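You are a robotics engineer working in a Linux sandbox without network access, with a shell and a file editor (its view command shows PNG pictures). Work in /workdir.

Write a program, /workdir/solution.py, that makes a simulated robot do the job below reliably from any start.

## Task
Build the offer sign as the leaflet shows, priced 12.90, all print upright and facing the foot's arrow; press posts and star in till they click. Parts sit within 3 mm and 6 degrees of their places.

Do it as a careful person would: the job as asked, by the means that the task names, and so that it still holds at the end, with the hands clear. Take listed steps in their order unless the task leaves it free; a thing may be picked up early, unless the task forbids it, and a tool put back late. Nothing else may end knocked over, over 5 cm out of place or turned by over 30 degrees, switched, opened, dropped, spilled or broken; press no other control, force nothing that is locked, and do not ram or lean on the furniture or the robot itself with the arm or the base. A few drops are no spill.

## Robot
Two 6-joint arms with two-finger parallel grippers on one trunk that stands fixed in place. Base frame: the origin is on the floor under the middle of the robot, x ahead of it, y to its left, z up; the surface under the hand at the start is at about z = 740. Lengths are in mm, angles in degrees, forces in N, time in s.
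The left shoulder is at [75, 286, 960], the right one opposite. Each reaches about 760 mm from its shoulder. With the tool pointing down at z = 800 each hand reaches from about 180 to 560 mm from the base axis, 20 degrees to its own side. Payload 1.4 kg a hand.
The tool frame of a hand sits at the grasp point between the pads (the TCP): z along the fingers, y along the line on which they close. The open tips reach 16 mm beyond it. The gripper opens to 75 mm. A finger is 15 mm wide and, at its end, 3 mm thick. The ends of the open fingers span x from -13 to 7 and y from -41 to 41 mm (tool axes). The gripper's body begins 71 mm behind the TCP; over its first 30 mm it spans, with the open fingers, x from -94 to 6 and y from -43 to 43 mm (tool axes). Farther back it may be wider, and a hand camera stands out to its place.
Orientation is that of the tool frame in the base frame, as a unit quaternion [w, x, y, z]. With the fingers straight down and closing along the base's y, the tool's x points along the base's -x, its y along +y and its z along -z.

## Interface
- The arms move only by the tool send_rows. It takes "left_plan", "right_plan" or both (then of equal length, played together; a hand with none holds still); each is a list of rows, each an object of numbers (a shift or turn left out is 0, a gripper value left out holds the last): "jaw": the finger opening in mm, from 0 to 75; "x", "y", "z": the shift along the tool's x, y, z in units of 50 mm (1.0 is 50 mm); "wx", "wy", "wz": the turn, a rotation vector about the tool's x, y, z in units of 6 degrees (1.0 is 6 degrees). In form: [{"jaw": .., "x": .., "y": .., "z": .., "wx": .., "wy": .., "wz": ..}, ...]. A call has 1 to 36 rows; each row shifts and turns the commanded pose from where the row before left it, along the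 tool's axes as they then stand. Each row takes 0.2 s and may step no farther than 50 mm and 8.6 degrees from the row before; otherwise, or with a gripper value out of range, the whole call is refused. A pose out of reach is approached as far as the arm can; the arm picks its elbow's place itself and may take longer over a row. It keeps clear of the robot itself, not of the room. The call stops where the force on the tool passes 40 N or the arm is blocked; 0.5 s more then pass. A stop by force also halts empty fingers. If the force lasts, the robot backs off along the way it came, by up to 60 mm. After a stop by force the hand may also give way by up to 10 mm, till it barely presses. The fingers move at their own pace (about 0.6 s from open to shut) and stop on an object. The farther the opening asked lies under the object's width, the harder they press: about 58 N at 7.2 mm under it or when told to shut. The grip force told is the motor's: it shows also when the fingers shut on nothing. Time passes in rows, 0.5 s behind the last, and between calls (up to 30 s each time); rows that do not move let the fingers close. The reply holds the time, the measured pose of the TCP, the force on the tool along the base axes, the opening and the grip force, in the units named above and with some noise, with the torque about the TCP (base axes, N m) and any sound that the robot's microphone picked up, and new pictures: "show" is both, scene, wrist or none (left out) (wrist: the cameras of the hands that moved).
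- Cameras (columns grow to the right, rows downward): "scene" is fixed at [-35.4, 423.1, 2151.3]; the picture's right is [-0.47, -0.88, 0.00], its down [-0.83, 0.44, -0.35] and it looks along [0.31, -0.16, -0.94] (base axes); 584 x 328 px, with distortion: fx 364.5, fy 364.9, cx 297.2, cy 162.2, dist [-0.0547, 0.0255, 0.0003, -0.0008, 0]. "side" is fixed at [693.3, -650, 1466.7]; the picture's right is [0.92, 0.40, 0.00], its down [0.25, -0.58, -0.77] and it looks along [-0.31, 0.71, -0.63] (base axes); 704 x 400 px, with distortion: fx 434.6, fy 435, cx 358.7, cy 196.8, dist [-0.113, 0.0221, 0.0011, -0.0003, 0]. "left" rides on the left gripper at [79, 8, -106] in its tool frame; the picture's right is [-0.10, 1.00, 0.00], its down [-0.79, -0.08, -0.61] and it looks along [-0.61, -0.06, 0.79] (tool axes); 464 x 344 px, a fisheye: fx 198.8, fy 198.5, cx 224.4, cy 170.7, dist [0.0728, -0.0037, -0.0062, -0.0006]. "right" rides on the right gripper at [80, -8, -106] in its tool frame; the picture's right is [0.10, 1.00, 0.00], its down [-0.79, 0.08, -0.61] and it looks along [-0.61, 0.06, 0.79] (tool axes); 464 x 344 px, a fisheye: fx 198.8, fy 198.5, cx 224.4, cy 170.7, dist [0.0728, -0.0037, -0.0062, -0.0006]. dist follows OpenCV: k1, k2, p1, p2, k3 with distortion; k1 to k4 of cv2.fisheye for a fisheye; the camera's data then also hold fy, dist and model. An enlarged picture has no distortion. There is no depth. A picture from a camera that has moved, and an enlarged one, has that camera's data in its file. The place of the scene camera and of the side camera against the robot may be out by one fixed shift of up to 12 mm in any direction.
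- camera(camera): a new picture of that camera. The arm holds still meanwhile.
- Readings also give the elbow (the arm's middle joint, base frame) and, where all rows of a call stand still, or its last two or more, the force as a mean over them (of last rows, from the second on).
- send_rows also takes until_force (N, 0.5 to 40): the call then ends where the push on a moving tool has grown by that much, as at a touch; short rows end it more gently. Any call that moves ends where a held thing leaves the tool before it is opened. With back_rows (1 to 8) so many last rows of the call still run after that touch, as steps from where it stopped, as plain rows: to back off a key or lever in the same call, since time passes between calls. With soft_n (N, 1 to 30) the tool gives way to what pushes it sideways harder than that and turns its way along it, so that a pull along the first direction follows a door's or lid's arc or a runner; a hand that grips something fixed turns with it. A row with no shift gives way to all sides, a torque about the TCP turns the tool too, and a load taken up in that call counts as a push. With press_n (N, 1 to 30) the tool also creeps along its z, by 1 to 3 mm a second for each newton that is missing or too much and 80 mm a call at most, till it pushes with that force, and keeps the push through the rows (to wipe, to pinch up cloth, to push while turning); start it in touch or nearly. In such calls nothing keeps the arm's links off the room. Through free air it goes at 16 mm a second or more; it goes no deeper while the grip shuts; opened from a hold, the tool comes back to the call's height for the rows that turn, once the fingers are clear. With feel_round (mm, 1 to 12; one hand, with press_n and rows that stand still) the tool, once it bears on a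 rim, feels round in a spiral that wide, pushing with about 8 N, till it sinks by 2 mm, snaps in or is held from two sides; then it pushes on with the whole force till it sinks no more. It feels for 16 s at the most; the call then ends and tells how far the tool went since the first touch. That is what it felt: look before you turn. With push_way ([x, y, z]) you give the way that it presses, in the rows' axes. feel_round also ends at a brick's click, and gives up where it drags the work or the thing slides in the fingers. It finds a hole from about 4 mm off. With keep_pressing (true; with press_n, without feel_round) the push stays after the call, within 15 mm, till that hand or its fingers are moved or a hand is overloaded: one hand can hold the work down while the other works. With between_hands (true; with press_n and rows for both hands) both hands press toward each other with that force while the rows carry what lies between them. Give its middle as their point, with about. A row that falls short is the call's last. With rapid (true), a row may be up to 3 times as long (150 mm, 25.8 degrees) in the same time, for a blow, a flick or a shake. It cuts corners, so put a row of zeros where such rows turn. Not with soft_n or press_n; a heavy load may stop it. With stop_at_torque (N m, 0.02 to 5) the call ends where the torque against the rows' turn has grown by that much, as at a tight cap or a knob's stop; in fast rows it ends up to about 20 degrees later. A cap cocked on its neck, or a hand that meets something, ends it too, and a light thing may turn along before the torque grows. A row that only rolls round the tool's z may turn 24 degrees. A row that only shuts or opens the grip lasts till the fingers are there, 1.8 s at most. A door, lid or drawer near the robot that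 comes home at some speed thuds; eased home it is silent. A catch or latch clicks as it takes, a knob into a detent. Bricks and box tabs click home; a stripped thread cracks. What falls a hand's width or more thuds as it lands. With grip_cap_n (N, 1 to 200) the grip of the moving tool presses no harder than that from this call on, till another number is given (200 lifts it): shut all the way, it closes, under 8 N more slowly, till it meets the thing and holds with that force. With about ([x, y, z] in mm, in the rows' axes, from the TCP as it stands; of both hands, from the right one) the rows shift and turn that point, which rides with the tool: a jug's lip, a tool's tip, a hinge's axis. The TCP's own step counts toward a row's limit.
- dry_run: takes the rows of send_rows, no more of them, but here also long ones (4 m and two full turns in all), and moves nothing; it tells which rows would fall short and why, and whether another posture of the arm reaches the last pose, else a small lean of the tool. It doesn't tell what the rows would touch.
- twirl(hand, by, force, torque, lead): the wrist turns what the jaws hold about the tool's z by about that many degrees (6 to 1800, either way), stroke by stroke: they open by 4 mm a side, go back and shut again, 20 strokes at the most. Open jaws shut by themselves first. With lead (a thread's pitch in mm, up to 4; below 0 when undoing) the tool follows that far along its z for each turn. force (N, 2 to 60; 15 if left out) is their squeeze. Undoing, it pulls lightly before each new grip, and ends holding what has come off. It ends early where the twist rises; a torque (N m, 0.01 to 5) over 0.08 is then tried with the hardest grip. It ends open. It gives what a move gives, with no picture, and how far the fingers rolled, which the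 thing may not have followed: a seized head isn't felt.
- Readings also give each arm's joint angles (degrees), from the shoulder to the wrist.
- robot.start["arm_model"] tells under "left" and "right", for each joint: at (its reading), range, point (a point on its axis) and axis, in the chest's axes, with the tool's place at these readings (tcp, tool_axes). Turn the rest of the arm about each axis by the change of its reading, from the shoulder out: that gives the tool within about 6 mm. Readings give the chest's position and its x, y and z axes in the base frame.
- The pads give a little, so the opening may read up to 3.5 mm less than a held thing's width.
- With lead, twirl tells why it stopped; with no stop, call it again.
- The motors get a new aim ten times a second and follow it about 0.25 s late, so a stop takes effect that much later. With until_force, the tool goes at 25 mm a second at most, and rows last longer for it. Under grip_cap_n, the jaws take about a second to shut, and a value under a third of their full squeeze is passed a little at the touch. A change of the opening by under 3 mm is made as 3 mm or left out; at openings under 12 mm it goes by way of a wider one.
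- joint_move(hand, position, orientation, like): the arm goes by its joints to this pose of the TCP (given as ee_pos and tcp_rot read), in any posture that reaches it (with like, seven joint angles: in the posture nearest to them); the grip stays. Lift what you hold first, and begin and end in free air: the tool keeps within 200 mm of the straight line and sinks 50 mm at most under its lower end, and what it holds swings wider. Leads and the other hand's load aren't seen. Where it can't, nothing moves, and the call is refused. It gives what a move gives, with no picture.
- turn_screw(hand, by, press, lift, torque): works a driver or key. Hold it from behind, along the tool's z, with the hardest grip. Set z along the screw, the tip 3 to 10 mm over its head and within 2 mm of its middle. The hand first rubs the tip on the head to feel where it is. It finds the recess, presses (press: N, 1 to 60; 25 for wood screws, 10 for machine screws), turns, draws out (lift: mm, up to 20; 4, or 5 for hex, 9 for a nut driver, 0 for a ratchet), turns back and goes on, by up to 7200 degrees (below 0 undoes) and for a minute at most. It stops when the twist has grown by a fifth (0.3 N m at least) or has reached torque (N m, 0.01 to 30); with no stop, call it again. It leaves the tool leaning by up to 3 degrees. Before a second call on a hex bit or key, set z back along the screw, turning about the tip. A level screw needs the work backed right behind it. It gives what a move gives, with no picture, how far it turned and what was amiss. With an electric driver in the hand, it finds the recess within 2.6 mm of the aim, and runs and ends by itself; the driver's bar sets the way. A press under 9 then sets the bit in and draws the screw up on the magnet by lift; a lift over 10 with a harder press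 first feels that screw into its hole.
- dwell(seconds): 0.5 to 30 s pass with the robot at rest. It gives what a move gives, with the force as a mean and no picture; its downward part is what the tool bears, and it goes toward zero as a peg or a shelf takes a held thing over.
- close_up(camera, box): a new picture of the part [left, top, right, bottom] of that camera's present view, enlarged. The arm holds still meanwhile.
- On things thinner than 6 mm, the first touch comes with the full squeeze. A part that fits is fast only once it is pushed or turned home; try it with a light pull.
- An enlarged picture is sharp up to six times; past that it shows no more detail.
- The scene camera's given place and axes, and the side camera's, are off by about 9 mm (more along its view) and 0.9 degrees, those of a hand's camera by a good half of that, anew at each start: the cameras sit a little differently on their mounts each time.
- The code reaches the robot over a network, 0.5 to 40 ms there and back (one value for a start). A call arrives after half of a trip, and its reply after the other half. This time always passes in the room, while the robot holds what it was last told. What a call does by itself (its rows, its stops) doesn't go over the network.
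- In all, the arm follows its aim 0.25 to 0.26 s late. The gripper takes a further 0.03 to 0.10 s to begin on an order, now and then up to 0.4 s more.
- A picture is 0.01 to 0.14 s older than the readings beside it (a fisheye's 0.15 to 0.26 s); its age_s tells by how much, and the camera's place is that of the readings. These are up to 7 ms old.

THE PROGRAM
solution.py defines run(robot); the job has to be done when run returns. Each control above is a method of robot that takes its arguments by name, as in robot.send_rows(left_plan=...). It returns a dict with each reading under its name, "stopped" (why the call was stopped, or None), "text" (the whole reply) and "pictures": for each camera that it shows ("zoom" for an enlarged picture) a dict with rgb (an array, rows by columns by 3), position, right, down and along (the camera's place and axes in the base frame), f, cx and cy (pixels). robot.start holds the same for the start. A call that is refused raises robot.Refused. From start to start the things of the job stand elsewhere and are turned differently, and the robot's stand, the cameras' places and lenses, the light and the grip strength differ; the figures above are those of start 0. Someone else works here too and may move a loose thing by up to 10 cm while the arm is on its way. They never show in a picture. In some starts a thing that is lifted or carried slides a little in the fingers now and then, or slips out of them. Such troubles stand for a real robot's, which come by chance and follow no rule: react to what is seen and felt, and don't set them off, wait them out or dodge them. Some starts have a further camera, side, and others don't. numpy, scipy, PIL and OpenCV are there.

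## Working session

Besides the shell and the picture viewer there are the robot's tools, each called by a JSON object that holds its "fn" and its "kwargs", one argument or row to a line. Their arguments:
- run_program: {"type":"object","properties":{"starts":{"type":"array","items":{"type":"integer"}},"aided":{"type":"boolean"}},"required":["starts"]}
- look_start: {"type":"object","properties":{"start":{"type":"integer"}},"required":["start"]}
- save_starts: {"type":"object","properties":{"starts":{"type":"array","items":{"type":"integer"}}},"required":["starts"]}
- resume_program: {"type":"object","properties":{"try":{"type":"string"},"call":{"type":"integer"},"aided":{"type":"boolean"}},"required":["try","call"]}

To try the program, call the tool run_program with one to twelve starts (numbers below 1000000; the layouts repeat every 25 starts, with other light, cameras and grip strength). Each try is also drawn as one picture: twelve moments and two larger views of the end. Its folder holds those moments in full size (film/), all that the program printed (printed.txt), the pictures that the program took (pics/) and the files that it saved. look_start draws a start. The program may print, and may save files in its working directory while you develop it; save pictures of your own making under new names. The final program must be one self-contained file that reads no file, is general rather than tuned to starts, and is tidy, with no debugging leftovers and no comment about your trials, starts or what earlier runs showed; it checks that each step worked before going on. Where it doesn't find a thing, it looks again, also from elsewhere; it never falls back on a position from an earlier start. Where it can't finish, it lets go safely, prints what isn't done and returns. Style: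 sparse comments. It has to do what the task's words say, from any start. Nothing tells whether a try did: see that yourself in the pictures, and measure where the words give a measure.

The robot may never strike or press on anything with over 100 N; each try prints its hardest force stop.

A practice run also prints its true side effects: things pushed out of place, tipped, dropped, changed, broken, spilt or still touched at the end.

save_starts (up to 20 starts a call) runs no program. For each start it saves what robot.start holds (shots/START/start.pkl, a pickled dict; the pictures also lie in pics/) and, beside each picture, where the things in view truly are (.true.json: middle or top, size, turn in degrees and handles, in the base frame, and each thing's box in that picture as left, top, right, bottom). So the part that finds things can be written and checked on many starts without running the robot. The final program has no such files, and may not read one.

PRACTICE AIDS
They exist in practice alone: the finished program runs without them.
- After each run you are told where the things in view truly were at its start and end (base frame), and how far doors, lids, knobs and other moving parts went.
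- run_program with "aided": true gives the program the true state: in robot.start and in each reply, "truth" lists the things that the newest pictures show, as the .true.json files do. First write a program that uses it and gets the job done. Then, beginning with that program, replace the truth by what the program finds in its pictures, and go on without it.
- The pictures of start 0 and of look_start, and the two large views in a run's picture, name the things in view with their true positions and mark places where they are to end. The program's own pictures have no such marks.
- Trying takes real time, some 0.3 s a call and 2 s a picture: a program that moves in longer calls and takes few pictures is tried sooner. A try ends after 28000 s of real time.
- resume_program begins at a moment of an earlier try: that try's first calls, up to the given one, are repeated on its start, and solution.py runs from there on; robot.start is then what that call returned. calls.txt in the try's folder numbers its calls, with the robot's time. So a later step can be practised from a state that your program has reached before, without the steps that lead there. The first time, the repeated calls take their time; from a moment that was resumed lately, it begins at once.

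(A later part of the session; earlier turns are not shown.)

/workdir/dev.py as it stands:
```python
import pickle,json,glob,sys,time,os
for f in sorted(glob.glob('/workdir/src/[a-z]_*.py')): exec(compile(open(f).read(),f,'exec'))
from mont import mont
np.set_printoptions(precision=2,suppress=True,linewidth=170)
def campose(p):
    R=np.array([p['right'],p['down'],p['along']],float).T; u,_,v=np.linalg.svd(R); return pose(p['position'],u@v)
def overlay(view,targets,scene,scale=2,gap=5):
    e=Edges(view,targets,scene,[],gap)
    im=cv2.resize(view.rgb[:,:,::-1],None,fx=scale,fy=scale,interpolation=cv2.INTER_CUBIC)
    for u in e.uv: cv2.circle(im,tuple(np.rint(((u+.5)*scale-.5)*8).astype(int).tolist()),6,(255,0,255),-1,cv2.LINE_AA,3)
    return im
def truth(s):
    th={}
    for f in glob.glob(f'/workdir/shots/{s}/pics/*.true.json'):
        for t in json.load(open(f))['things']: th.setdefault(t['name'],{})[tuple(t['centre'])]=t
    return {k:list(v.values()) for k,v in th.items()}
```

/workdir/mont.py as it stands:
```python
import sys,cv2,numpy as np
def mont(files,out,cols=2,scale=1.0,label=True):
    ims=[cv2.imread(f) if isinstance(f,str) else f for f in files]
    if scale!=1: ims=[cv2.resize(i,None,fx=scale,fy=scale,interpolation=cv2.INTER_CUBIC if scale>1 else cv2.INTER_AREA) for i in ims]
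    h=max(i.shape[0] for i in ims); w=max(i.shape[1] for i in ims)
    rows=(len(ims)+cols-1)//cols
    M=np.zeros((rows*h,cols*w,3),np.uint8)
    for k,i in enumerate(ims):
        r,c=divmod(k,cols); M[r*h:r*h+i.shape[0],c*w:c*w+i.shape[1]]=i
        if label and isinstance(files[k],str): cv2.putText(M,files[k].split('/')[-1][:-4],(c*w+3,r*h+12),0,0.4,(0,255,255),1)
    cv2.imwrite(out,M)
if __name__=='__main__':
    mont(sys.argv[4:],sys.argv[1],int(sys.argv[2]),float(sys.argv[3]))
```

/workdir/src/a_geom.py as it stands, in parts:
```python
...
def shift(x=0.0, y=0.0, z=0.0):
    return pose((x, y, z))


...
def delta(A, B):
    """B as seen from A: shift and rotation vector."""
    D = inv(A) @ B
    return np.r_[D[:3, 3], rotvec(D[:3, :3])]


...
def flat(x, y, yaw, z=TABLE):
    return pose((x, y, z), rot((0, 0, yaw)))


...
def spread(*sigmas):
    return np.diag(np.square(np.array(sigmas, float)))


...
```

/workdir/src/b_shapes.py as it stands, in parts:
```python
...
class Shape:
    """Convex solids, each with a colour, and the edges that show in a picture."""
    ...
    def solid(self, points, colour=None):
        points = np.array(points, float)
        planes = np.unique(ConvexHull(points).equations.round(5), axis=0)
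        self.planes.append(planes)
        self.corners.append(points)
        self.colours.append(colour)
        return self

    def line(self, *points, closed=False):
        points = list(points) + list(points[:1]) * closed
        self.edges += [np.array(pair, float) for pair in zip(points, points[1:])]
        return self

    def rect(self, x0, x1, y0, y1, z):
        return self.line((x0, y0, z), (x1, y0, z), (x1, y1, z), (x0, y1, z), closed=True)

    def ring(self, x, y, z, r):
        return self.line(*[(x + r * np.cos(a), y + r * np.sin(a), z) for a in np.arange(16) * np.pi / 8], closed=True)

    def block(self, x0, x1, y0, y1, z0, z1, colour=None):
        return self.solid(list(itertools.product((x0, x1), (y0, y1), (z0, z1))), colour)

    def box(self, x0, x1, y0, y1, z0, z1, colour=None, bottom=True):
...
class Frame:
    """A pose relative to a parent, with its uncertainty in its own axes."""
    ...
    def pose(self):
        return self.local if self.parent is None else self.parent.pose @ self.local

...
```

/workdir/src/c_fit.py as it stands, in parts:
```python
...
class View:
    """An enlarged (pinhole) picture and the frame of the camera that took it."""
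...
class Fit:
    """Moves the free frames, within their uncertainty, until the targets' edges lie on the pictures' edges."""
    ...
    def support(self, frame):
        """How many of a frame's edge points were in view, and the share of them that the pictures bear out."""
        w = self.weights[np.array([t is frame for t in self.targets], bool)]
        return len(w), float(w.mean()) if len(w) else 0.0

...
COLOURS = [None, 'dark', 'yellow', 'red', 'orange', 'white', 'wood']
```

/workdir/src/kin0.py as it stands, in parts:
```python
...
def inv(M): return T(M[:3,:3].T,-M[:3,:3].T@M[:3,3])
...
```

```bash
cd /workdir; python3 mont.py v/a.png 5 0.68 runs/006_start0/z_{02,03,04,09,10,15,16,21,22,26,27,30,31}_*.png; ls runs/003_start0/pics | head -30; ls runs/005_start0 | head -50
```

```text
000_left.json
000_left.png
000_right.json
000_right.png
000_scene.json
000_scene.png
000_side.json
000_side.png
001_zoom.json
001_zoom.png
002_zoom.json
002_zoom.png
003_zoom.json
003_zoom.png
004_zoom.json
004_zoom.png
005_zoom.json
005_zoom.png
006_zoom.json
006_zoom.png
007_zoom.json
007_zoom.png
008_zoom.json
008_zoom.png
009_zoom.json
009_zoom.png
010_zoom.json
010_zoom.png
011_zoom.json
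011_zoom.png
calls.txt
film
film.png
log.pkl
pics
printed.txt
solution.py
z_01_grip0.png
z_02_grip-45.png
z_03_grip-90.png
z_04_grip_r.png
z_05_grip_r.png
z_06_grip_r.png
z_07_grip_r.png
z_08_foot.png
z_09_sock.png
z_10_sock.png
z_11_post.png
z_12_post.png
z_13_cas.png
z_14_cas.png
z_15_cas.png
z_16_cas.png
z_17_cas.png
z_18_cas.png
z_19_star.png
z_20_slat.png
z_21_rail.png
z_22_rail.png
z_23_rail.png
z_24_sock.png
z_25_foot.png
z_26_post.png
z_27_post.png
z_28_post.png
```

View /workdir/v/a.png

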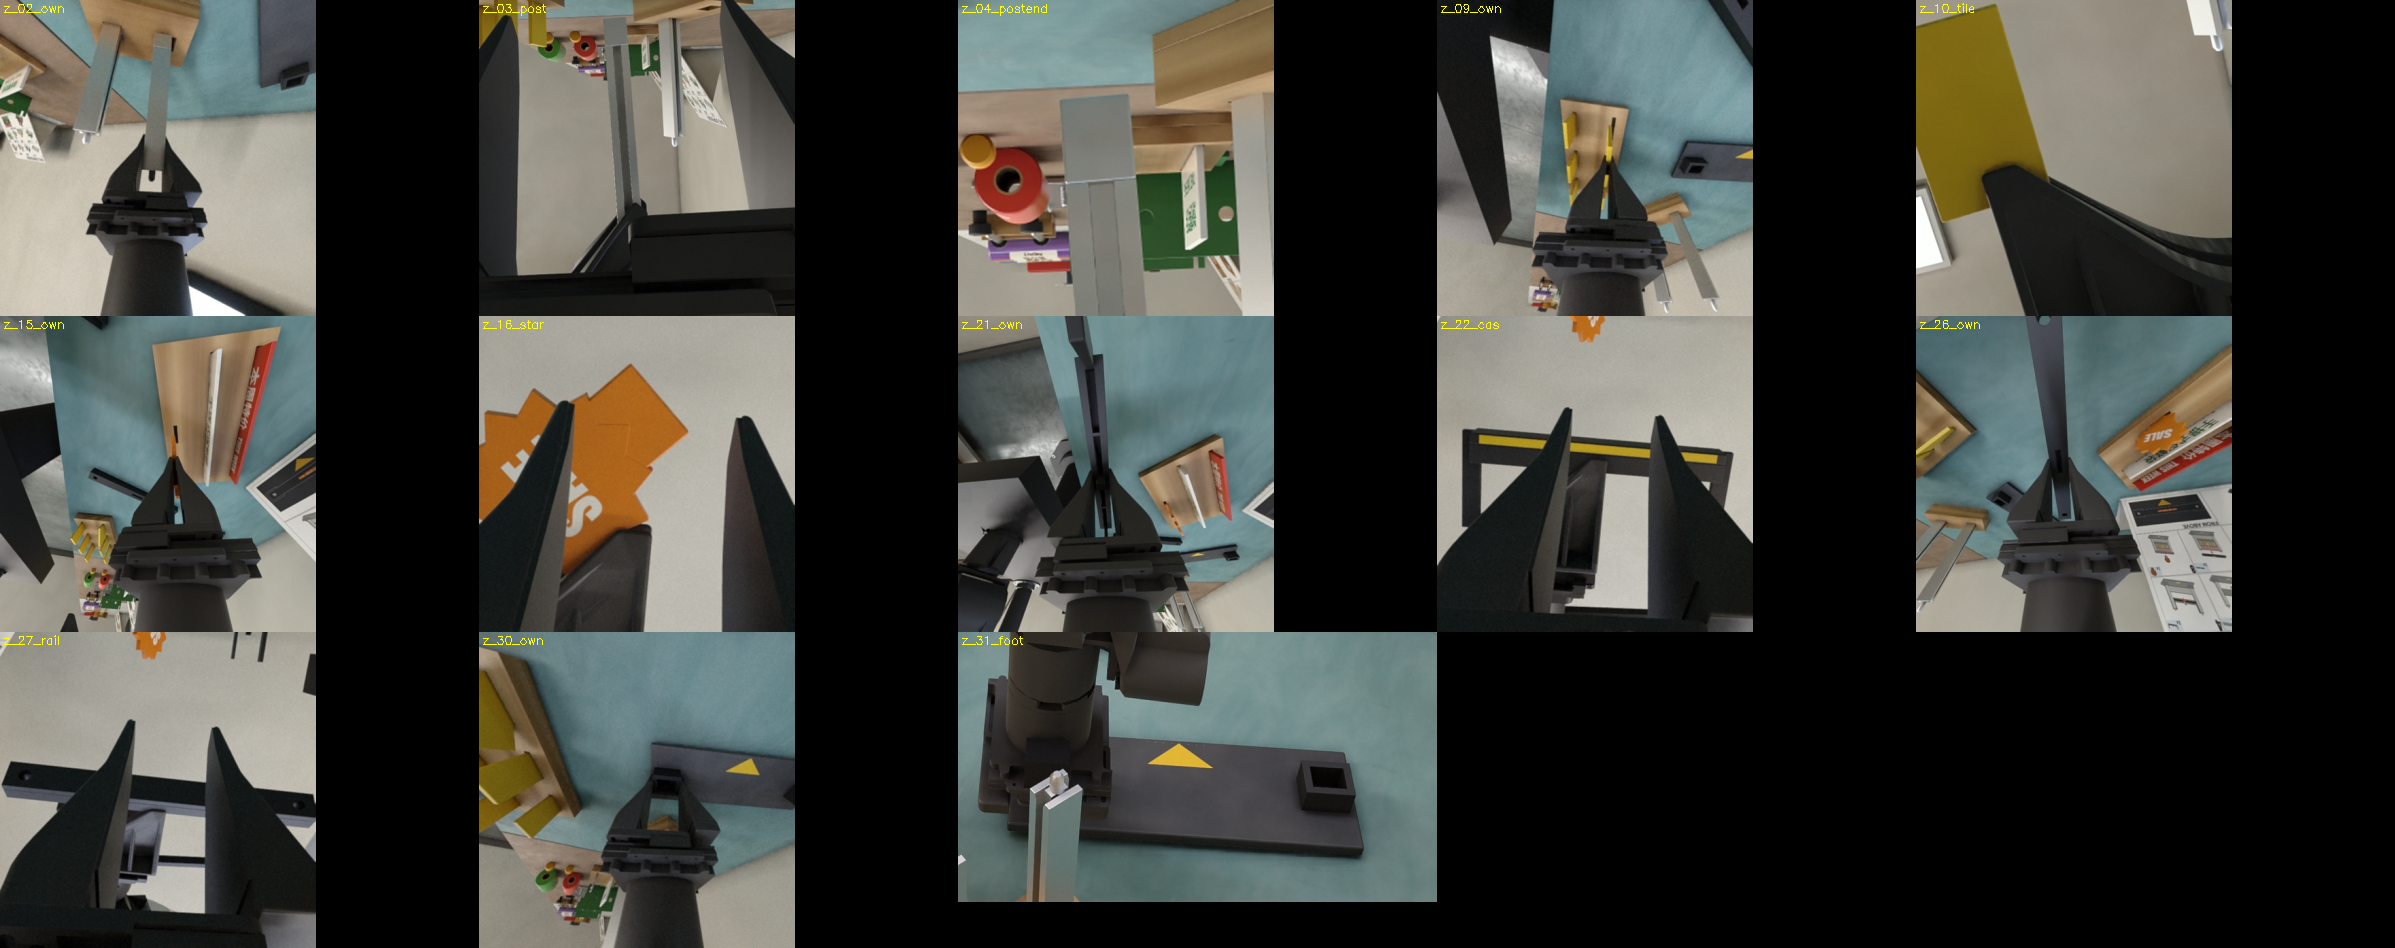

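```bash
cd /workdir; python3 mont.py v/a.png 3 0.75 runs/003_start0/pics/0{01,02,03,04,05,06,08,09,10}_zoom.png; python3 -c "
import json,glob
for f in sorted(glob.glob('shots/0/pics/*.true.json'))[:2]:
    print(f); d=json.load(open(f)); print(d.keys())
    for t in d['things']: print(t)
"
```

```text
shots/0/pics/000_left.true.json
dict_keys(['time_s', 'things'])
{'name': 'sign foot', 'centre': [600.0, -85.0, 757.0], 'size': [260.0, 90.0, 34.0], 'yaw': -161.0, 'tilt': 0, 'foot_top_z': [740.0, 774.0], 'box': [136, 184, 213, 246]}
{'name': 'name slat', 'centre': [457.0, 279.0, 769.0], 'size': [199.0, 5.0, 42.0], 'yaw': -62.0, 'tilt': 0, 'foot_top_z': [748.0, 790.0], 'box': [282, 142, 365, 187]}
{'name': 'header slat', 'centre': [506.0, 306.0, 769.0], 'size': [199.0, 5.0, 42.0], 'yaw': -62.0, 'tilt': 0, 'foot_top_z': [748.0, 790.0], 'box': [323, 162, 367, 189]}
{'name': 'price cassette', 'centre': [270.0, 434.0, 778.0], 'size': [199.0, 18.0, 76.0], 'yaw': -92.0, 'tilt': 0, 'foot_top_z': [740.0, 816.0], 'box': [352, 70, 443, 109]}
{'name': 'figure nine tile', 'centre': [259.0, -129.0, 780.0], 'size': [38.0, 5.0, 64.0], 'yaw': -76.0, 'tilt': 0, 'foot_top_z': [748.0, 812.0], 'box': [91, 93, 122, 115]}
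{'name': 'figure one tile', 'centre': [293.0, -265.0, 780.0], 'size': [38.0, 5.0, 64.0], 'yaw': -76.0, 'tilt': 0, 'foot_top_z': [748.0, 812.0], 'box': [49, 123, 73, 143]}
{'name': 'figure zero tile', 'centre': [321.0, -113.0, 780.0], 'size': [38.0, 5.0, 64.0], 'yaw': -76.0, 'tilt': 0, 'foot_top_z': [748.0, 812.0], 'box': [112, 122, 138, 144]}
{'name': 'figure two tile', 'centre': [338.0, -181.0, 780.0], 'size': [38.0, 5.0, 64.0], 'yaw': -76.0, 'tilt': 0, 'foot_top_z': [748.0, 812.0], 'box': [87, 136, 112, 157]}
{'name': 'top rail', 'centre': [384.0, 67.0, 749.0], 'size': [240.0, 22.0, 18.0], 'yaw': -12.0, 'tilt': 0, 'foot_top_z': [740.0, 758.0], 'box': [215, 82, 240, 189]}
{'name': 'sign post', 'centre': [521.0, -327.0, 846.0], 'size': [24.0, 18.0, 197.0], 'yaw': -121.0, 'tilt': 0, 'foot_top_z': [748.0, 945.0], 'box': [67, 202, 98, 249]}
{'name': 'sign post', 'centre': [563.0, -258.0, 846.0], 'size': [24.0, 18.0, 197.0], 'yaw': -121.0, 'tilt': 0, 'foot_top_z': [748.0, 945.0], 'box': [83, 210, 123, 277]}
{'name': 'sale star', 'centre': [409.0, 253.0, 788.0], 'size': [68.0, 5.0, 81.0], 'yaw': -62.0, 'tilt': 0, 'foot_top_z': [748.0, 829.0], 'box': [303, 144, 336, 171]}
{'name': 'figure five tile', 'centre': [276.0, -197.0, 780.0], 'size': [38.0, 5.0, 64.0], 'yaw': -76.0, 'tilt': 0, 'foot_top_z': [748.0, 812.0], 'box': [67, 109, 94, 130]}
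{'name': 'figure seven tile', 'centre': [355.0, -249.0, 780.0], 'size': [38.0, 5.0, 64.0], 'yaw': -76.0, 'tilt': 0, 'foot_top_z': [748.0, 812.0], 'box': [67, 146, 90, 167]}
{'name': 'tile block', 'centre': [307.0, -189.0, 751.0], 'size': [210.0, 105.0, 22.0], 'yaw': -76.0, 'tilt': 0, 'foot_top_z': [740.0, 762.0], 'box': [52, 76, 156, 163]}
{'name': 'post block', 'centre': [542.0, -292.0, 757.0], 'size': [150.0, 70.0, 34.0], 'yaw': -121.0, 'tilt': 0, 'foot_top_z': [740.0, 774.0], 'box': [78, 186, 128, 222]}
shots/0/pics/000_right.true.json
dict_keys(['time_s', 'things'])
{'name': 'sign foot', 'centre': [600.0, -85.0, 757.0], 'size': [260.0, 90.0, 34.0], 'yaw': -161.0, 'tilt': 0, 'foot_top_z': [740.0, 774.0], 'box': [201, 171, 253, 248]}
{'name': 'name slat', 'centre': [457.0, 279.0, 769.0], 'size': [199.0, 5.0, 42.0], 'yaw': -62.0, 'tilt': 0, 'foot_top_z': [748.0, 790.0], 'box': [340, 175, 407, 208]}
{'name': 'header slat', 'centre': [506.0, 306.0, 769.0], 'size': [199.0, 5.0, 42.0], 'yaw': -62.0, 'tilt': 0, 'foot_top_z': [748.0, 790.0], 'box': [339, 189, 403, 219]}
{'name': 'price cassette', 'centre': [270.0, 434.0, 778.0], 'size': [199.0, 18.0, 76.0], 'yaw': -92.0, 'tilt': 0, 'foot_top_z': [740.0, 816.0], 'box': [415, 122, 463, 155]}
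{'name': 'figure nine tile', 'centre': [259.0, -129.0, 780.0], 'size': [38.0, 5.0, 64.0], 'yaw': -76.0, 'tilt': 0, 'foot_top_z': [748.0, 812.0], 'box': [227, 68, 257, 81]}
{'name': 'figure one tile', 'centre': [293.0, -265.0, 780.0], 'size': [38.0, 5.0, 64.0], 'yaw': -76.0, 'tilt': 0, 'foot_top_z': [748.0, 812.0], 'box': [131, 80, 166, 95]}
{'name': 'figure zero tile', 'centre': [321.0, -113.0, 780.0], 'size': [38.0, 5.0, 64.0], 'yaw': -76.0, 'tilt': 0, 'foot_top_z': [748.0, 812.0], 'box': [231, 106, 259, 123]}
{'name': 'figure two tile', 'centre': [338.0, -181.0, 780.0], 'size': [38.0, 5.0, 64.0], 'yaw': -76.0, 'tilt': 0, 'foot_top_z': [748.0, 812.0], 'box': [186, 111, 213, 128]}
{'name': 'top rail', 'centre': [384.0, 67.0, 749.0], 'size': [240.0, 22.0, 18.0], 'yaw': -12.0, 'tilt': 0, 'foot_top_z': [740.0, 758.0], 'box': [289, 92, 358, 188]}
{'name': 'sign post', 'centre': [521.0, -327.0, 846.0], 'size': [24.0, 18.0, 197.0], 'yaw': -121.0, 'tilt': 0, 'foot_top_z': [748.0, 945.0], 'box': [118, 184, 133, 200]}
{'name': 'sign post', 'centre': [563.0, -258.0, 846.0], 'size': [24.0, 18.0, 197.0], 'yaw': -121.0, 'tilt': 0, 'foot_top_z': [748.0, 945.0]}
{'name': 'sale star', 'centre': [409.0, 253.0, 788.0], 'size': [68.0, 5.0, 81.0], 'yaw': -62.0, 'tilt': 0, 'foot_top_z': [748.0, 829.0], 'box': [369, 169, 397, 191]}
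{'name': 'figure five tile', 'centre': [276.0, -197.0, 780.0], 'size': [38.0, 5.0, 64.0], 'yaw': -76.0, 'tilt': 0, 'foot_top_z': [748.0, 812.0], 'box': [178, 73, 207, 87]}
{'name': 'figure seven tile', 'centre': [355.0, -249.0, 780.0], 'size': [38.0, 5.0, 64.0], 'yaw': -76.0, 'tilt': 0, 'foot_top_z': [748.0, 812.0], 'box': [144, 116, 174, 134]}
{'name': 'tile block', 'centre': [307.0, -189.0, 751.0], 'size': [210.0, 105.0, 22.0], 'yaw': -76.0, 'tilt': 0, 'foot_top_z': [740.0, 762.0], 'box': [127, 57, 264, 131]}
{'name': 'post block', 'centre': [542.0, -292.0, 757.0], 'size': [150.0, 70.0, 34.0], 'yaw': -121.0, 'tilt': 0, 'foot_top_z': [740.0, 774.0], 'box': [111, 162, 183, 220]}
```

View /workdir/v/a.png

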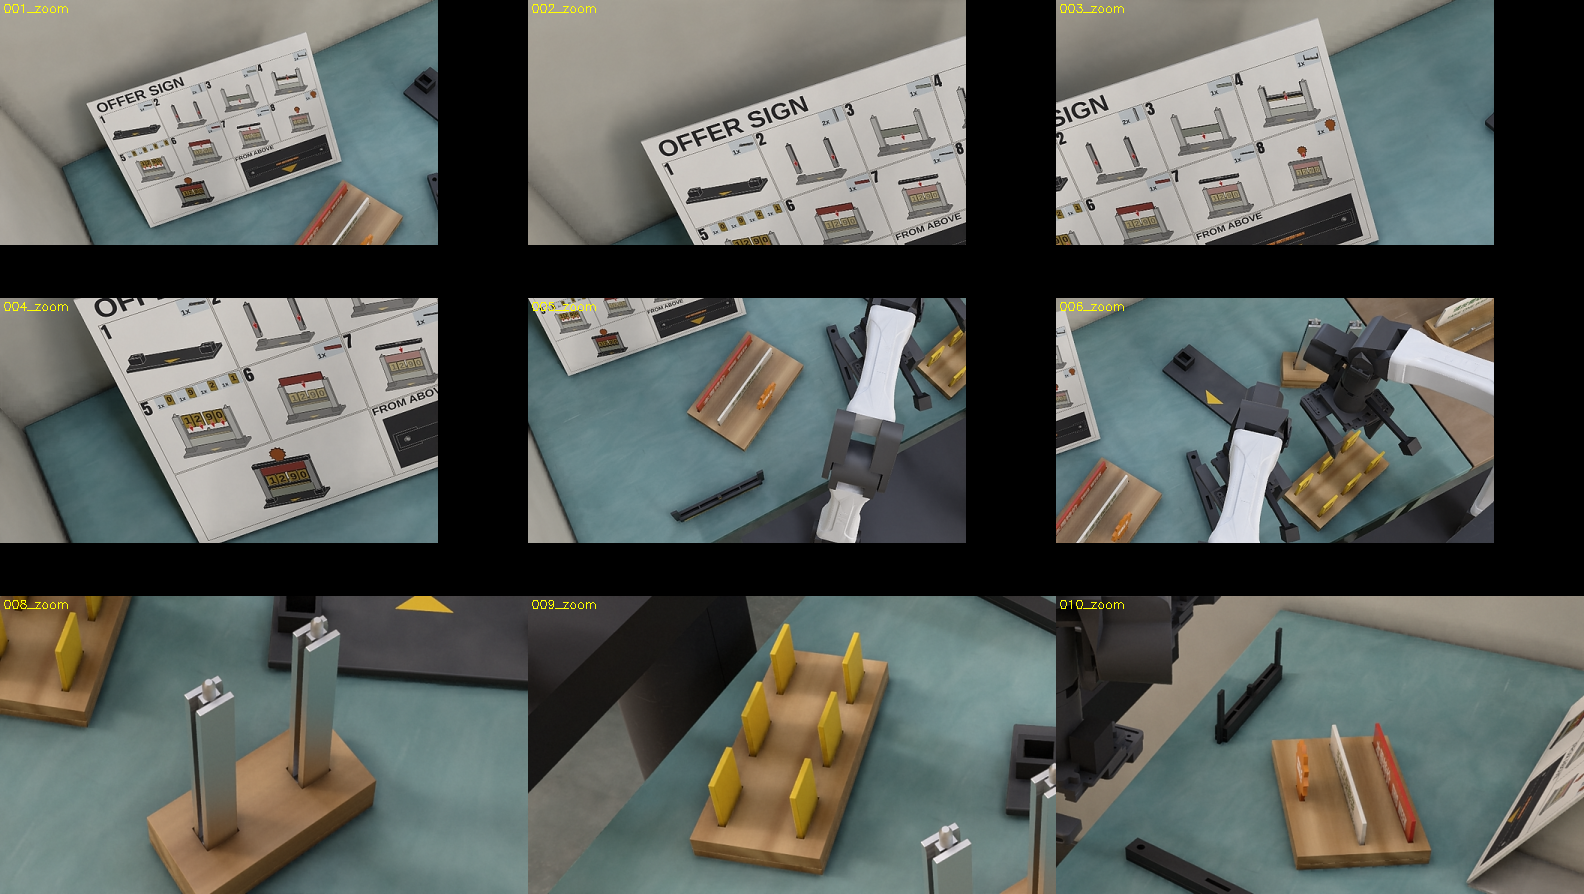

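```bash
cd /workdir; cat > t.py <<'E'
from dev import *
ims=[]
for s in (0,5,10):
    L,st=pickle.load(open(f'runs/008_start{s}/log.pkl','rb'))
    C=[e for e in L if e[0]=='cal']
    print(len(C),C[0][2]['f'],C[0][2]['cx'],C[0][2]['cy'],[k for k in C[0][3]])
    ims+=[e[2]['rgb'][:,:,::-1] for e in C[::7][:5]]
mont(ims,'v/a.png',5,.68)
E
python3 t.py; cat mont.py
```

```text
36 166.4 230.4 285.3 ['stopped', 'time_s', 'left_ee_pos', 'left_tcp_rot', 'left_ft_force', 'left_mean force', 'left_torque', 'left_gripper_width', 'left_grasp_force', 'left_joint angles', 'left_elbow', 'right_ee_pos', 'right_tcp_rot', 'right_ft_force', 'right_mean force', 'right_torque', 'right_gripper_width', 'right_grasp_force', 'right_joint angles', 'right_elbow', "left joints allow a turn about the tool's z of", 'chest position', 'chest axes', 'truth']
36 166.4 230.4 285.3 ['stopped', 'time_s', 'left_ee_pos', 'left_tcp_rot', 'left_ft_force', 'left_mean force', 'left_torque', 'left_gripper_width', 'left_grasp_force', 'left_joint angles', 'left_elbow', 'right_ee_pos', 'right_tcp_rot', 'right_ft_force', 'right_mean force', 'right_torque', 'right_gripper_width', 'right_grasp_force', 'right_joint angles', 'right_elbow', "left joints allow a turn about the tool's z of", 'chest position', 'chest axes', 'truth']
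36 166.4 230.4 285.3 ['stopped', 'time_s', 'left_ee_pos', 'left_tcp_rot', 'left_ft_force', 'left_mean force', 'left_torque', 'left_gripper_width', 'left_grasp_force', 'left_joint angles', 'left_elbow', 'right_ee_pos', 'right_tcp_rot', 'right_ft_force', 'right_mean force', 'right_torque', 'right_gripper_width', 'right_grasp_force', 'right_joint angles', 'right_elbow', "left joints allow a turn about the tool's z of", 'chest position', 'chest axes', 'truth']
import sys,cv2,numpy as np
def mont(files,out,cols=2,scale=1.0,label=True):
    ims=[cv2.imread(f) if isinstance(f,str) else f for f in files]
    if scale!=1: ims=[cv2.resize(i,None,fx=scale,fy=scale,interpolation=cv2.INTER_CUBIC if scale>1 else cv2.INTER_AREA) for i in ims]
    h=max(i.shape[0] for i in ims); w=max(i.shape[1] for i in ims)
    rows=(len(ims)+cols-1)//cols
    M=np.zeros((rows*h,cols*w,3),np.uint8)
    for k,i in enumerate(ims):
        r,c=divmod(k,cols); M[r*h:r*h+i.shape[0],c*w:c*w+i.shape[1]]=i
        if label and isinstance(files[k],str): cv2.putText(M,files[k].split('/')[-1][:-4],(c*w+3,r*h+12),0,0.4,(0,255,255),1)
    cv2.imwrite(out,M)
if __name__=='__main__':
    mont(sys.argv[4:],sys.argv[1],int(sys.argv[2]),float(sys.argv[3]))
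```

View /workdir/v/a.png

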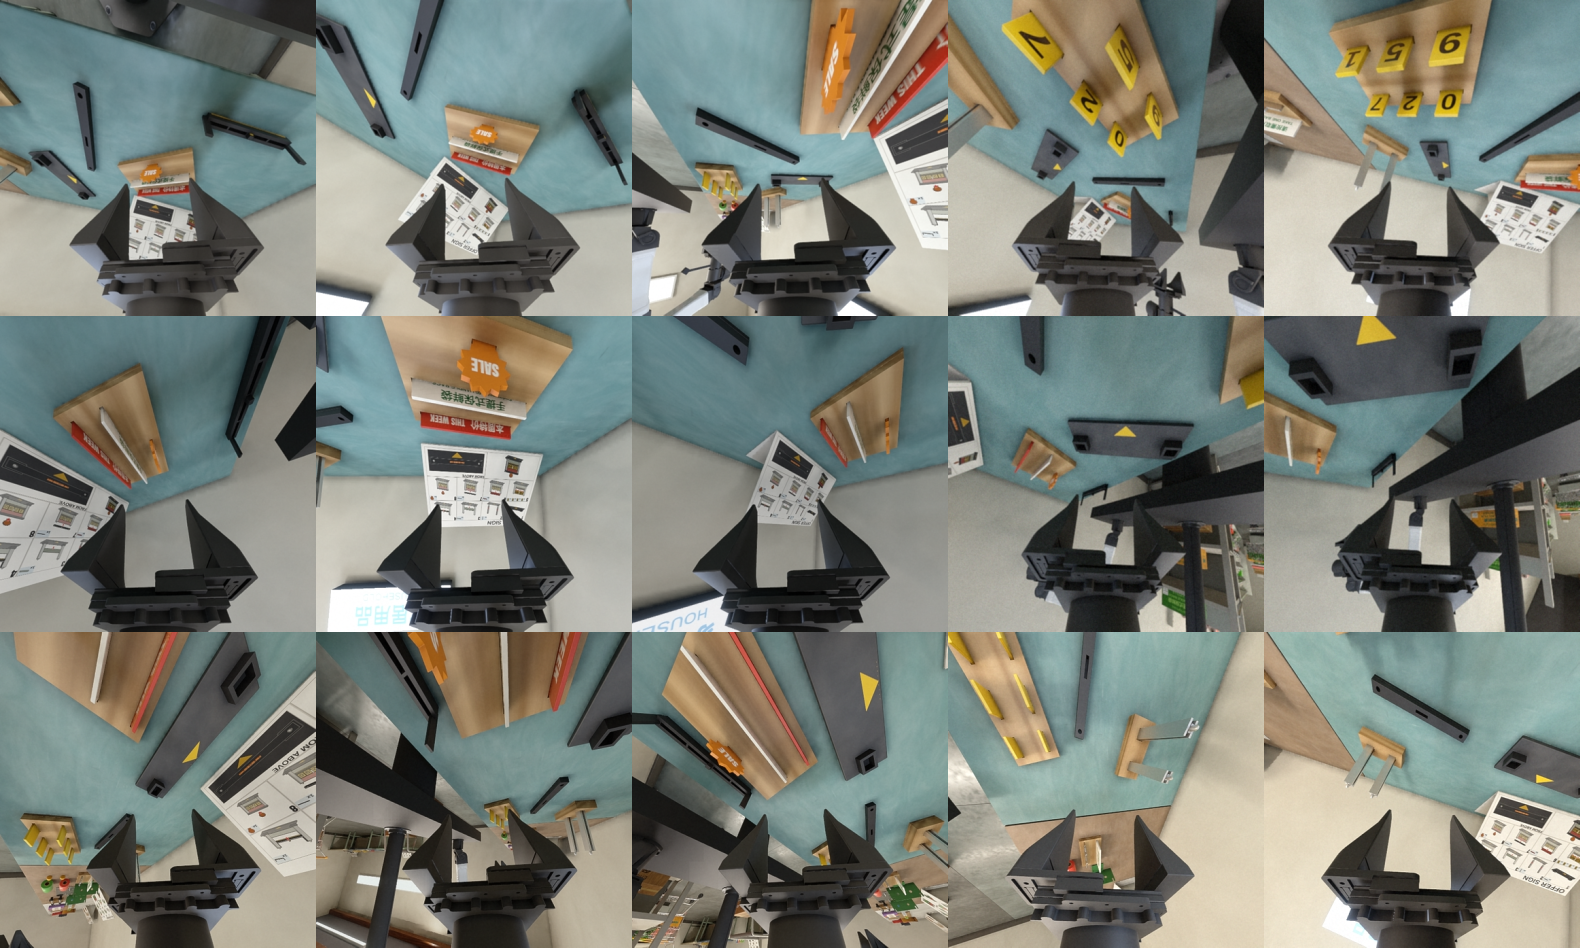

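```bash
cd /workdir; cat >> src/b_shapes.py <<'E'

SOCKET_X, SOCKET_TOP, SOCKET_FLOOR = 106.0, 34.0, 12.0
POST_TOP, PIN_TOP = 185.0, 197.0
POCKETS = (-66.4, -24.1, 24.1, 66.4)
STAR_MIDDLE = 47.0


def foot_shape():
    s = Shape().box(-129.6, 129.6, -44.8, 44.8, 0, 11.4, 'dark')
    for x in (-SOCKET_X, SOCKET_X):
        s.box(x - 17.9, x + 17.9, -14.95, 14.95, 11.4, SOCKET_TOP, 'dark').rect(x - 12.35, x + 12.35, -9.4, 9.4, SOCKET_TOP)
    arrow = [(0, -42.7), (26, -19.7), (-26, -19.7)]
    return s.solid([(x, y, z) for x, y in arrow for z in (11, 11.6)], 'yellow').line(*[(x, y, 11.6) for x, y in arrow], closed=True)


def post_shape():
    s = Shape().block(-5.8, 5.8, -3, 3, 0, POST_TOP).block(-12, 12, -9, 9, 0, 22).rect(-12, 12, -9, 9, 0)
    for y in (-1, 1):
        s.block(-12, 12, 3 * y, 9 * y, 0, POST_TOP).rect(-12, 12, 4.55 * y, 9 * y, POST_TOP)
        for x in (-12, 12):
            s.line((x, 9 * y, 0), (x, 9 * y, POST_TOP)).line((x, 3 * y, 22), (x, 3 * y, POST_TOP - 10))
    return s.block(-2.5, 2.5, -2.5, 2.5, POST_TOP, PIN_TOP - 1)


def cassette_shape():
    s = Shape().box(-92, 92, -9, 9, 0, 24, 'dark')
    for x in (-1, 1):
        s.box(87.4 * x, 99.5 * x, -2.5, 2.5, 0, 76, 'dark')
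    for x in POCKETS:
        s.rect(x - 19.65, x + 19.65, -3, 3, 24)
    return s


def rail_shape():
    s = Shape().box(-120, 120, -11, 11, 0, 18, 'dark').rect(-15.5, 15.5, -3.1, 3.1, 18)
    return s.ring(SOCKET_X, 0, 18, 4.7).ring(-SOCKET_X, 0, 18, 4.7)


def star_shape():
    def point(k):
        r = 26 if k % 2 else 34
        return r * np.sin(k * np.pi / 12), STAR_MIDDLE + r * np.cos(k * np.pi / 12)

    s = Shape().block(-15, 15, -2.5, 2.5, 0, STAR_MIDDLE, 'orange')
    for corners in [range(1, 24, 2)] + [(k - 1, k, k + 1) for k in range(0, 24, 2)]:
        s.solid([(x, y, z) for x, z in map(point, corners) for y in (-2.5, 2.5)], 'orange')
    outline = [point(k) for k in range(-9, 10)] + [(15, 17), (15, 0), (-15, 0), (-15, 17)]
    for y in (-2.5, 2.5):
        s.line(*[(x, y, z) for x, z in outline[:-4]]).line(*[(x, y, z) for x, z in outline[-4:]])
    return s


def plate_shape(length, height, colour):
    return Shape().box(-length / 2, length / 2, -2.5, 2.5, 0, height, colour)


def block_shape(length, width, height):
    return Shape().box(-length / 2, length / 2, -width / 2, width / 2, 0, height, 'wood')


def finger_shape(side):
    """In the tool's axes, with the pad at y = 0."""
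    def points(*P):
        return [(x, y * side, z) for x, y, z in P]

    a, b, c, d = (5, 0, 16), (5, 2.8, 16), (-7.3, 0, 16), (-7.3, 2.8, 16)
    kink, outer, inner, bend = (5, 7.3, -10.1), (5.5, 23.6, -50), (5, 3.2, -50), (5, 0, -10.1)
    heel, fin = (-25.9, 0, -10.1), (-45.4, 2.2, -25)
    s = Shape().solid(points(a, b, c, d, kink, bend, heel, (-25.9, 6.3, -10.1)), 'dark')
    s.solid(points(kink, bend, heel, (-25.9, 6.3, -10.1), fin, outer, inner, (-45.4, 4.2, -50), (-45.4, 21.6, -50)), 'dark')
    return s.line(*points(outer, kink, b, a, bend)).line(*points(a, c, heel, fin)).line(*points(b, d, c))


FOOT, POST, CASSETTE, RAIL, STAR = foot_shape(), post_shape(), cassette_shape(), rail_shape(), star_shape()
NAME, HEADER, TILE = plate_shape(199, 42, 'white'), plate_shape(199, 42, 'red'), plate_shape(38, 64, 'yellow')
POST_BLOCK, SLAT_BLOCK, TILE_BLOCK = block_shape(150, 70, 34), block_shape(230, 150, 20), block_shape(210, 105, 22)
FINGERS = finger_shape(1), finger_shape(-1)
PALM = Shape().block(-60, 16, -62, 62, -95, -52, 'dark').block(-75, 0, -38, 38, -180, -95, 'dark')

E
cat >> dev.py <<'E'
from scipy.spatial.transform import Rotation as Rot
def rpose(r,h):
    q=r[h+'_tcp_rot']; return pose(r[h+'_ee_pos'],Rot.from_quat([q[1],q[2],q[3],q[0]]).as_matrix())
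def true_scene(s):
    T=truth(s); g=lambda n:flat(*T[n][0]['centre'][:2],T[n][0]['yaw']); c=spread(.4,.4,.05,.02,.02,.4)
    foot=Frame('foot',g('sign foot'),FOOT,cov=c); rail=Frame('rail',g('top rail'),RAIL,cov=c); cas=Frame('cas',g('price cassette'),CASSETTE,cov=c)
    pb=Frame('pb',g('post block'),POST_BLOCK,cov=c); tb=Frame('tb',g('tile block'),TILE_BLOCK,cov=c); sb=Frame('sb',g('name slat'),SLAT_BLOCK,cov=c)
    kids=[Frame('post',shift(x,0,8),POST,pb) for x in(-40,40)]+[Frame('tile',shift(x,y,8),TILE,tb) for x in(-70,0,70) for y in(-32,32)]
    kids+=[Frame('name',shift(0,0,8),NAME,sb),Frame('header',shift(0,55,8),HEADER,sb),Frame('star',shift(0,-55,8),STAR,sb)]
    return [foot,rail,cas,pb,tb,sb],kids
E
cat >> src/c_fit.py <<'E'
def colour_masks(rgb):
    return {c:np.full(rgb.shape[:2],1,np.float32) for c in COLOURS}
E
cat > an2.py <<'E'
from dev import *
out={};ims=[]
for s in (0,5,10):
    L,st=pickle.load(open(f'runs/008_start{s}/log.pkl','rb')); roots,kids=true_scene(s); things=roots+kids
    for h in('left','right'):
        E=[e for e in L if e[0]=='finger' and e[1]==h]
        nom=inv(rpose(E[0][3],h))@campose(E[0][2])
        hand=Frame('hand',np.eye(4),PALM); cam=Frame('cam',nom,None,hand,spread(4,4,4,.5,.5,.5)); fing=[Frame('f',shift(y=k*37.5),S,hand) for k,S in zip((1,-1),FINGERS)]
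        F=Fit([(View(E[0][2],cam),fing)],fing,[cam],1500); print(s,h,'mount',cam.local[:3,3]-nom[:3,3],delta(nom,cam.local)[3:],F.support(fing[0]),np.sqrt(np.diag(F.cov)))
        rec=[]; last=np.eye(4)
        for e in [e for e in L if e[0]=='cal' and e[1]==h]:
            R=rpose(e[3],h); hand.local=R@last; hand.cov=spread(7,7,7,2.5,2.5,2.5); v=View(e[2],cam); t=time.time()
            F=Fit([(v,things)],things+fing+[hand],[hand],1500)
            if F.weights.mean()<.9:
                hand.cov=spread(3,3,3,1,1,1); F=Fit([(v,things)],things+fing+[hand],[hand],500)
            d=delta(R,hand.local); q=np.array(e[3][h+'_joint angles'])[[0,1,3,4,5,6]]
            print('  ',q.round(0),d,len(F.weights),F.weights.mean().round(2),np.sqrt(np.diag(F.cov)).round(1),round(time.time()-t,1))
            rec.append((q,R,hand.local.copy(),F.cov,F.weights.mean(),e[2])); ims.append(overlay(v,things,things+fing+[hand],1))
        out[s,h]=(st,nom,cam.local,rec)
pickle.dump(out,open('v/cal.pkl','wb')); mont(ims[::7][:15],'v/a.png',5,.68)
E
python3 an2.py
```

```text
0 left mount [-3.33 -2.16  4.11] [ 0.1  -0.12  0.23] (49, 0.5259253718347778) [0.85 0.49 0.24 0.24 0.33 0.13]
   [  0. -20. 129.  51.  85.  17.] [ 1.87 -0.28 -0.95 -0.9   0.88 -0.44] 439 0.56 [0.5 0.5 0.4 0.1 0.1 0. ] 0.1
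   [ 23.  17.  89.  56.  45. -53.] [ 4.73  0.61 -2.38  0.12  1.91 -1.48] 410 0.62 [0.7 0.6 0.5 0.1 0.2 0.1] 0.1
   [-8. 37. 75. 75. 72. 84.] [ 3.09 -0.65 -0.47 -0.49 -0.67 -0.45] 248 0.55 [0.8 0.4 0.5 0.1 0.2 0.1] 0.1
   [36. 41. 68. 74. 92. -9.] [ 2.64  2.47 -0.38 -0.88  1.3  -0.8 ] 429 0.58 [0.3 0.3 0.2 0.1 0.2 0. ] 0.1
   [ 10.  -6. 119.  49.  92. -21.] [ 1.9  -0.14 -0.92 -0.12  1.4  -0.31] 380 0.54 [0.6 0.4 0.5 0.1 0.2 0. ] 0.1
   [ 33.   3. 104.  58. 122.  90.] [-0.15  2.42  1.47 -0.44 -0.8  -0.18] 402 0.57 [0.7 0.4 0.3 0.1 0.2 0. ] 0.1
   [ -7.  24.  87.  56.  96. 103.] [ 3.69  0.82 -0.23 -0.72 -0.59  0.19] 282 0.55 [0.8 0.4 0.6 0.2 0.2 0.1] 0.1
   [ -0. -15. 121.  45.  85.  41.] [ 1.85  1.82  0.26 -1.02  0.41 -0.82] 484 0.59 [0.6 0.4 0.3 0.1 0.1 0. ] 0.1
   [ 24.  21. 101.  36.  60. -34.] [ 6.11  1.1  -0.71 -0.31  1.63 -1.14] 423 0.58 [0.2 0.4 0.3 0.1 0.1 0. ] 0.1
   [  9.   5. 107.  64.  55. -70.] [ 3.12 -1.56 -0.21  0.7   1.39 -0.96] 481 0.53 [0.4 0.4 0.4 0.1 0.1 0.1] 0.1
   [ 47.  35.  65.  77. 113.  58.] [-1.07  3.06  1.47 -1.23  0.1  -0.22] 527 0.56 [0.4 0.3 0.2 0.1 0.1 0. ] 0.1
   [14. 16. 90. 62. 95. 69.] [ 1.86  1.81  0.08 -0.92 -0.33 -0.26] 426 0.59 [0.6 0.4 0.3 0.1 0.2 0. ] 0.1
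   [  5.  48.  56.  66.  51. -60.] [ 3.18 -2.41  0.49  0.59  1.23 -1.24] 494 0.57 [0.2 0.2 0.2 0.1 0.1 0.1] 0.1
   [ 11.   6. 114.  32.  59. -12.] [ 4.11  1.37 -0.76 -0.71  1.36 -1.18] 684 0.6 [0.2 0.2 0.2 0.1 0.1 0. ] 0.2
   [ 10.   3. 124.  26.  62. -41.] [ 3.59 -1.24 -0.53  0.28  1.62 -0.93] 555 0.58 [0.2 0.2 0.2 0.1 0.1 0.1] 0.1
   [  3.  22.  78.  60.  56. -76.] [ 2.4  -3.43  0.8   1.    1.14 -1.1 ] 622 0.58 [0.4 0.4 0.3 0.1 0.1 0.1] 0.1
   [  4.   6. 123.  24. 108.  75.] [ 1.47  0.87 -0.17 -0.9  -0.16  0.02] 364 0.56 [0.3 0.3 0.3 0.1 0.1 0.1] 0.1
   [ 15.  34.  67.  62. 101. -72.] [ 1.73 -1.58 -0.46  1.05  1.19 -0.12] 195 0.57 [1.3 0.8 0.9 0.3 0.3 0.2] 0.1
0 right mount [ 3.24 -0.38 -0.37] [ 0.07  0.33 -0.02] (52, 0.5525779875357123) [0.84 0.5  0.27 0.24 0.3  0.14]
   [ 38.  18.  84.  68.  94. -52.] [ 3.53 -1.56  1.95 -2.02  0.48 -2.52] 466 0.59 [0.4 0.6 0.4 0.1 0.1 0. ] 0.1
   [ 18.  10. 109.  56.  73.  94.] [ 2.41 -2.41 -1.94  1.4   0.97 -2.41] 378 0.57 [0.5 0.5 0.7 0.1 0.1 0.1] 0.1
   [  6.   2. 119.  62. 107. -90.] [-2.92 -2.5   0.73 -0.94 -1.25 -2.93] 269 0.62 [0.4 0.6 1.2 0.2 0.1 0.1] 0.1
   [ 40.  -9. 133.  24.  93. -15.] [ 6.61 -3.73  2.34 -1.19  1.69 -2.85] 514 0.57 [0.2 0.2 0.2 0.1 0.1 0. ] 0.1
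   [-17.   9. 104.  51.  71. -25.] [ 1.4   2.92 -0.01 -1.59  0.45 -2.09] 516 0.54 [0.4 0.3 0.5 0.1 0.1 0.1] 0.1
   [ 24.   6. 100.  53.  76. -11.] [ 4.35 -3.72  0.86 -1.02  1.26 -2.26] 514 0.53 [0.4 0.3 0.3 0.1 0.1 0.1] 0.1
   [  1.  25.  62.  79.  60. -60.] [-1.72 -0.2  -0.21 -1.28 -0.07 -2.16] 553 0.56 [0.2 0.4 0.3 0.1 0.1 0.1] 0.1
   [ 25. -17. 123.  69. 132.  76.] [ 3.2  -3.81  0.27  0.91  2.12 -3.59] 343 0.55 [0.4 0.4 0.5 0.1 0.1 0.1] 0.1
   [ 31.  12.  83.  70.  93. -96.] [ 2.09 -0.01  2.28 -1.22 -1.04 -2.53] 477 0.57 [0.4 0.4 0.3 0.1 0.1 0.1] 0.1
   [ 35.  28.  63.  64.  93. -50.] [ 4.64 -0.58  3.48 -1.74  0.71 -2.76] 356 0.59 [0.7 0.8 0.4 0.2 0.1 0.1] 0.1
   [ 53.  -6. 120.  44. 130.  48.] [ 4.08 -5.88  3.8   0.55  2.18 -3.87] 558 0.53 [0.2 0.2 0.3 0.1 0.1 0. ] 0.1
   [ 14.  -6. 114.  33.  73. -26.] [ 4.03  0.04  1.53 -1.51  1.05 -2.5 ] 549 0.57 [0.3 0.3 0.2 0.1 0.1 0. ] 0.1
   [ 42.  33.  65.  81.  96. -43.] [ 3.36 -3.54  2.13 -1.87  0.71 -2.41] 423 0.58 [0.5 0.5 0.4 0.1 0.1 0. ] 0.1
   [ 43.  25.  98.  42. 113.   5.] [ 4.64 -5.11  4.09 -0.92  2.11 -3.38] 548 0.56 [0.1 0.2 0.2 0.1 0.1 0. ] 0.1
   [ 18. -30. 134.  46.  91. -40.] [ 0.84  1.53  0.28 -1.42  0.65 -2.89] 395 0.53 [0.5 0.6 0.5 0.2 0.1 0.1] 0.1
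   [  7.   7. 114.  54. 104. -61.] [-1.1   0.79 -0.52 -1.43 -0.75 -2.79] 137 0.57 [0.7 1.2 0.7 0.3 0.3 0.3] 0.1
   [ 34.  31.  79.  80. 104.  98.] [-1.28 -1.7   0.33  1.39  1.4  -2.68] 449 0.59 [0.4 0.4 0.4 0.1 0.1 0. ] 0.1
   [ 51.  27.  82.  65. 124.  55.] [ 2.21 -5.32  4.66  1.13  2.36 -3.51] 592 0.56 [0.2 0.2 0.2 0.1 0.1 0. ] 0.1Traceback (most recent call last):
  File "/workdir/an2.py", line 4, in <module>
    L,st=pickle.load(open(f'runs/008_start{s}/log.pkl','rb')); roots,kids=true_scene(s); things=roots+kids
                                                                          ~~~~~~~~~~^^^
  File "/workdir/dev.py", line 23, in true_scene
    pb=Frame('pb',g('post block'),POST_BLOCK,cov=c); tb=Frame('tb',g('tile block'),TILE_BLOCK,cov=c); sb=Frame('sb',g('name slat'),SLAT_BLOCK,cov=c)
                  ~^^^^^^^^^^^^^^
  File "/workdir/dev.py", line 21, in <lambda>
    T=truth(s); g=lambda n:flat(*T[n][0]['centre'][:2],T[n][0]['yaw']); c=spread(.4,.4,.05,.02,.02,.4)
                                 ~^^^
KeyError: 'post block'
```

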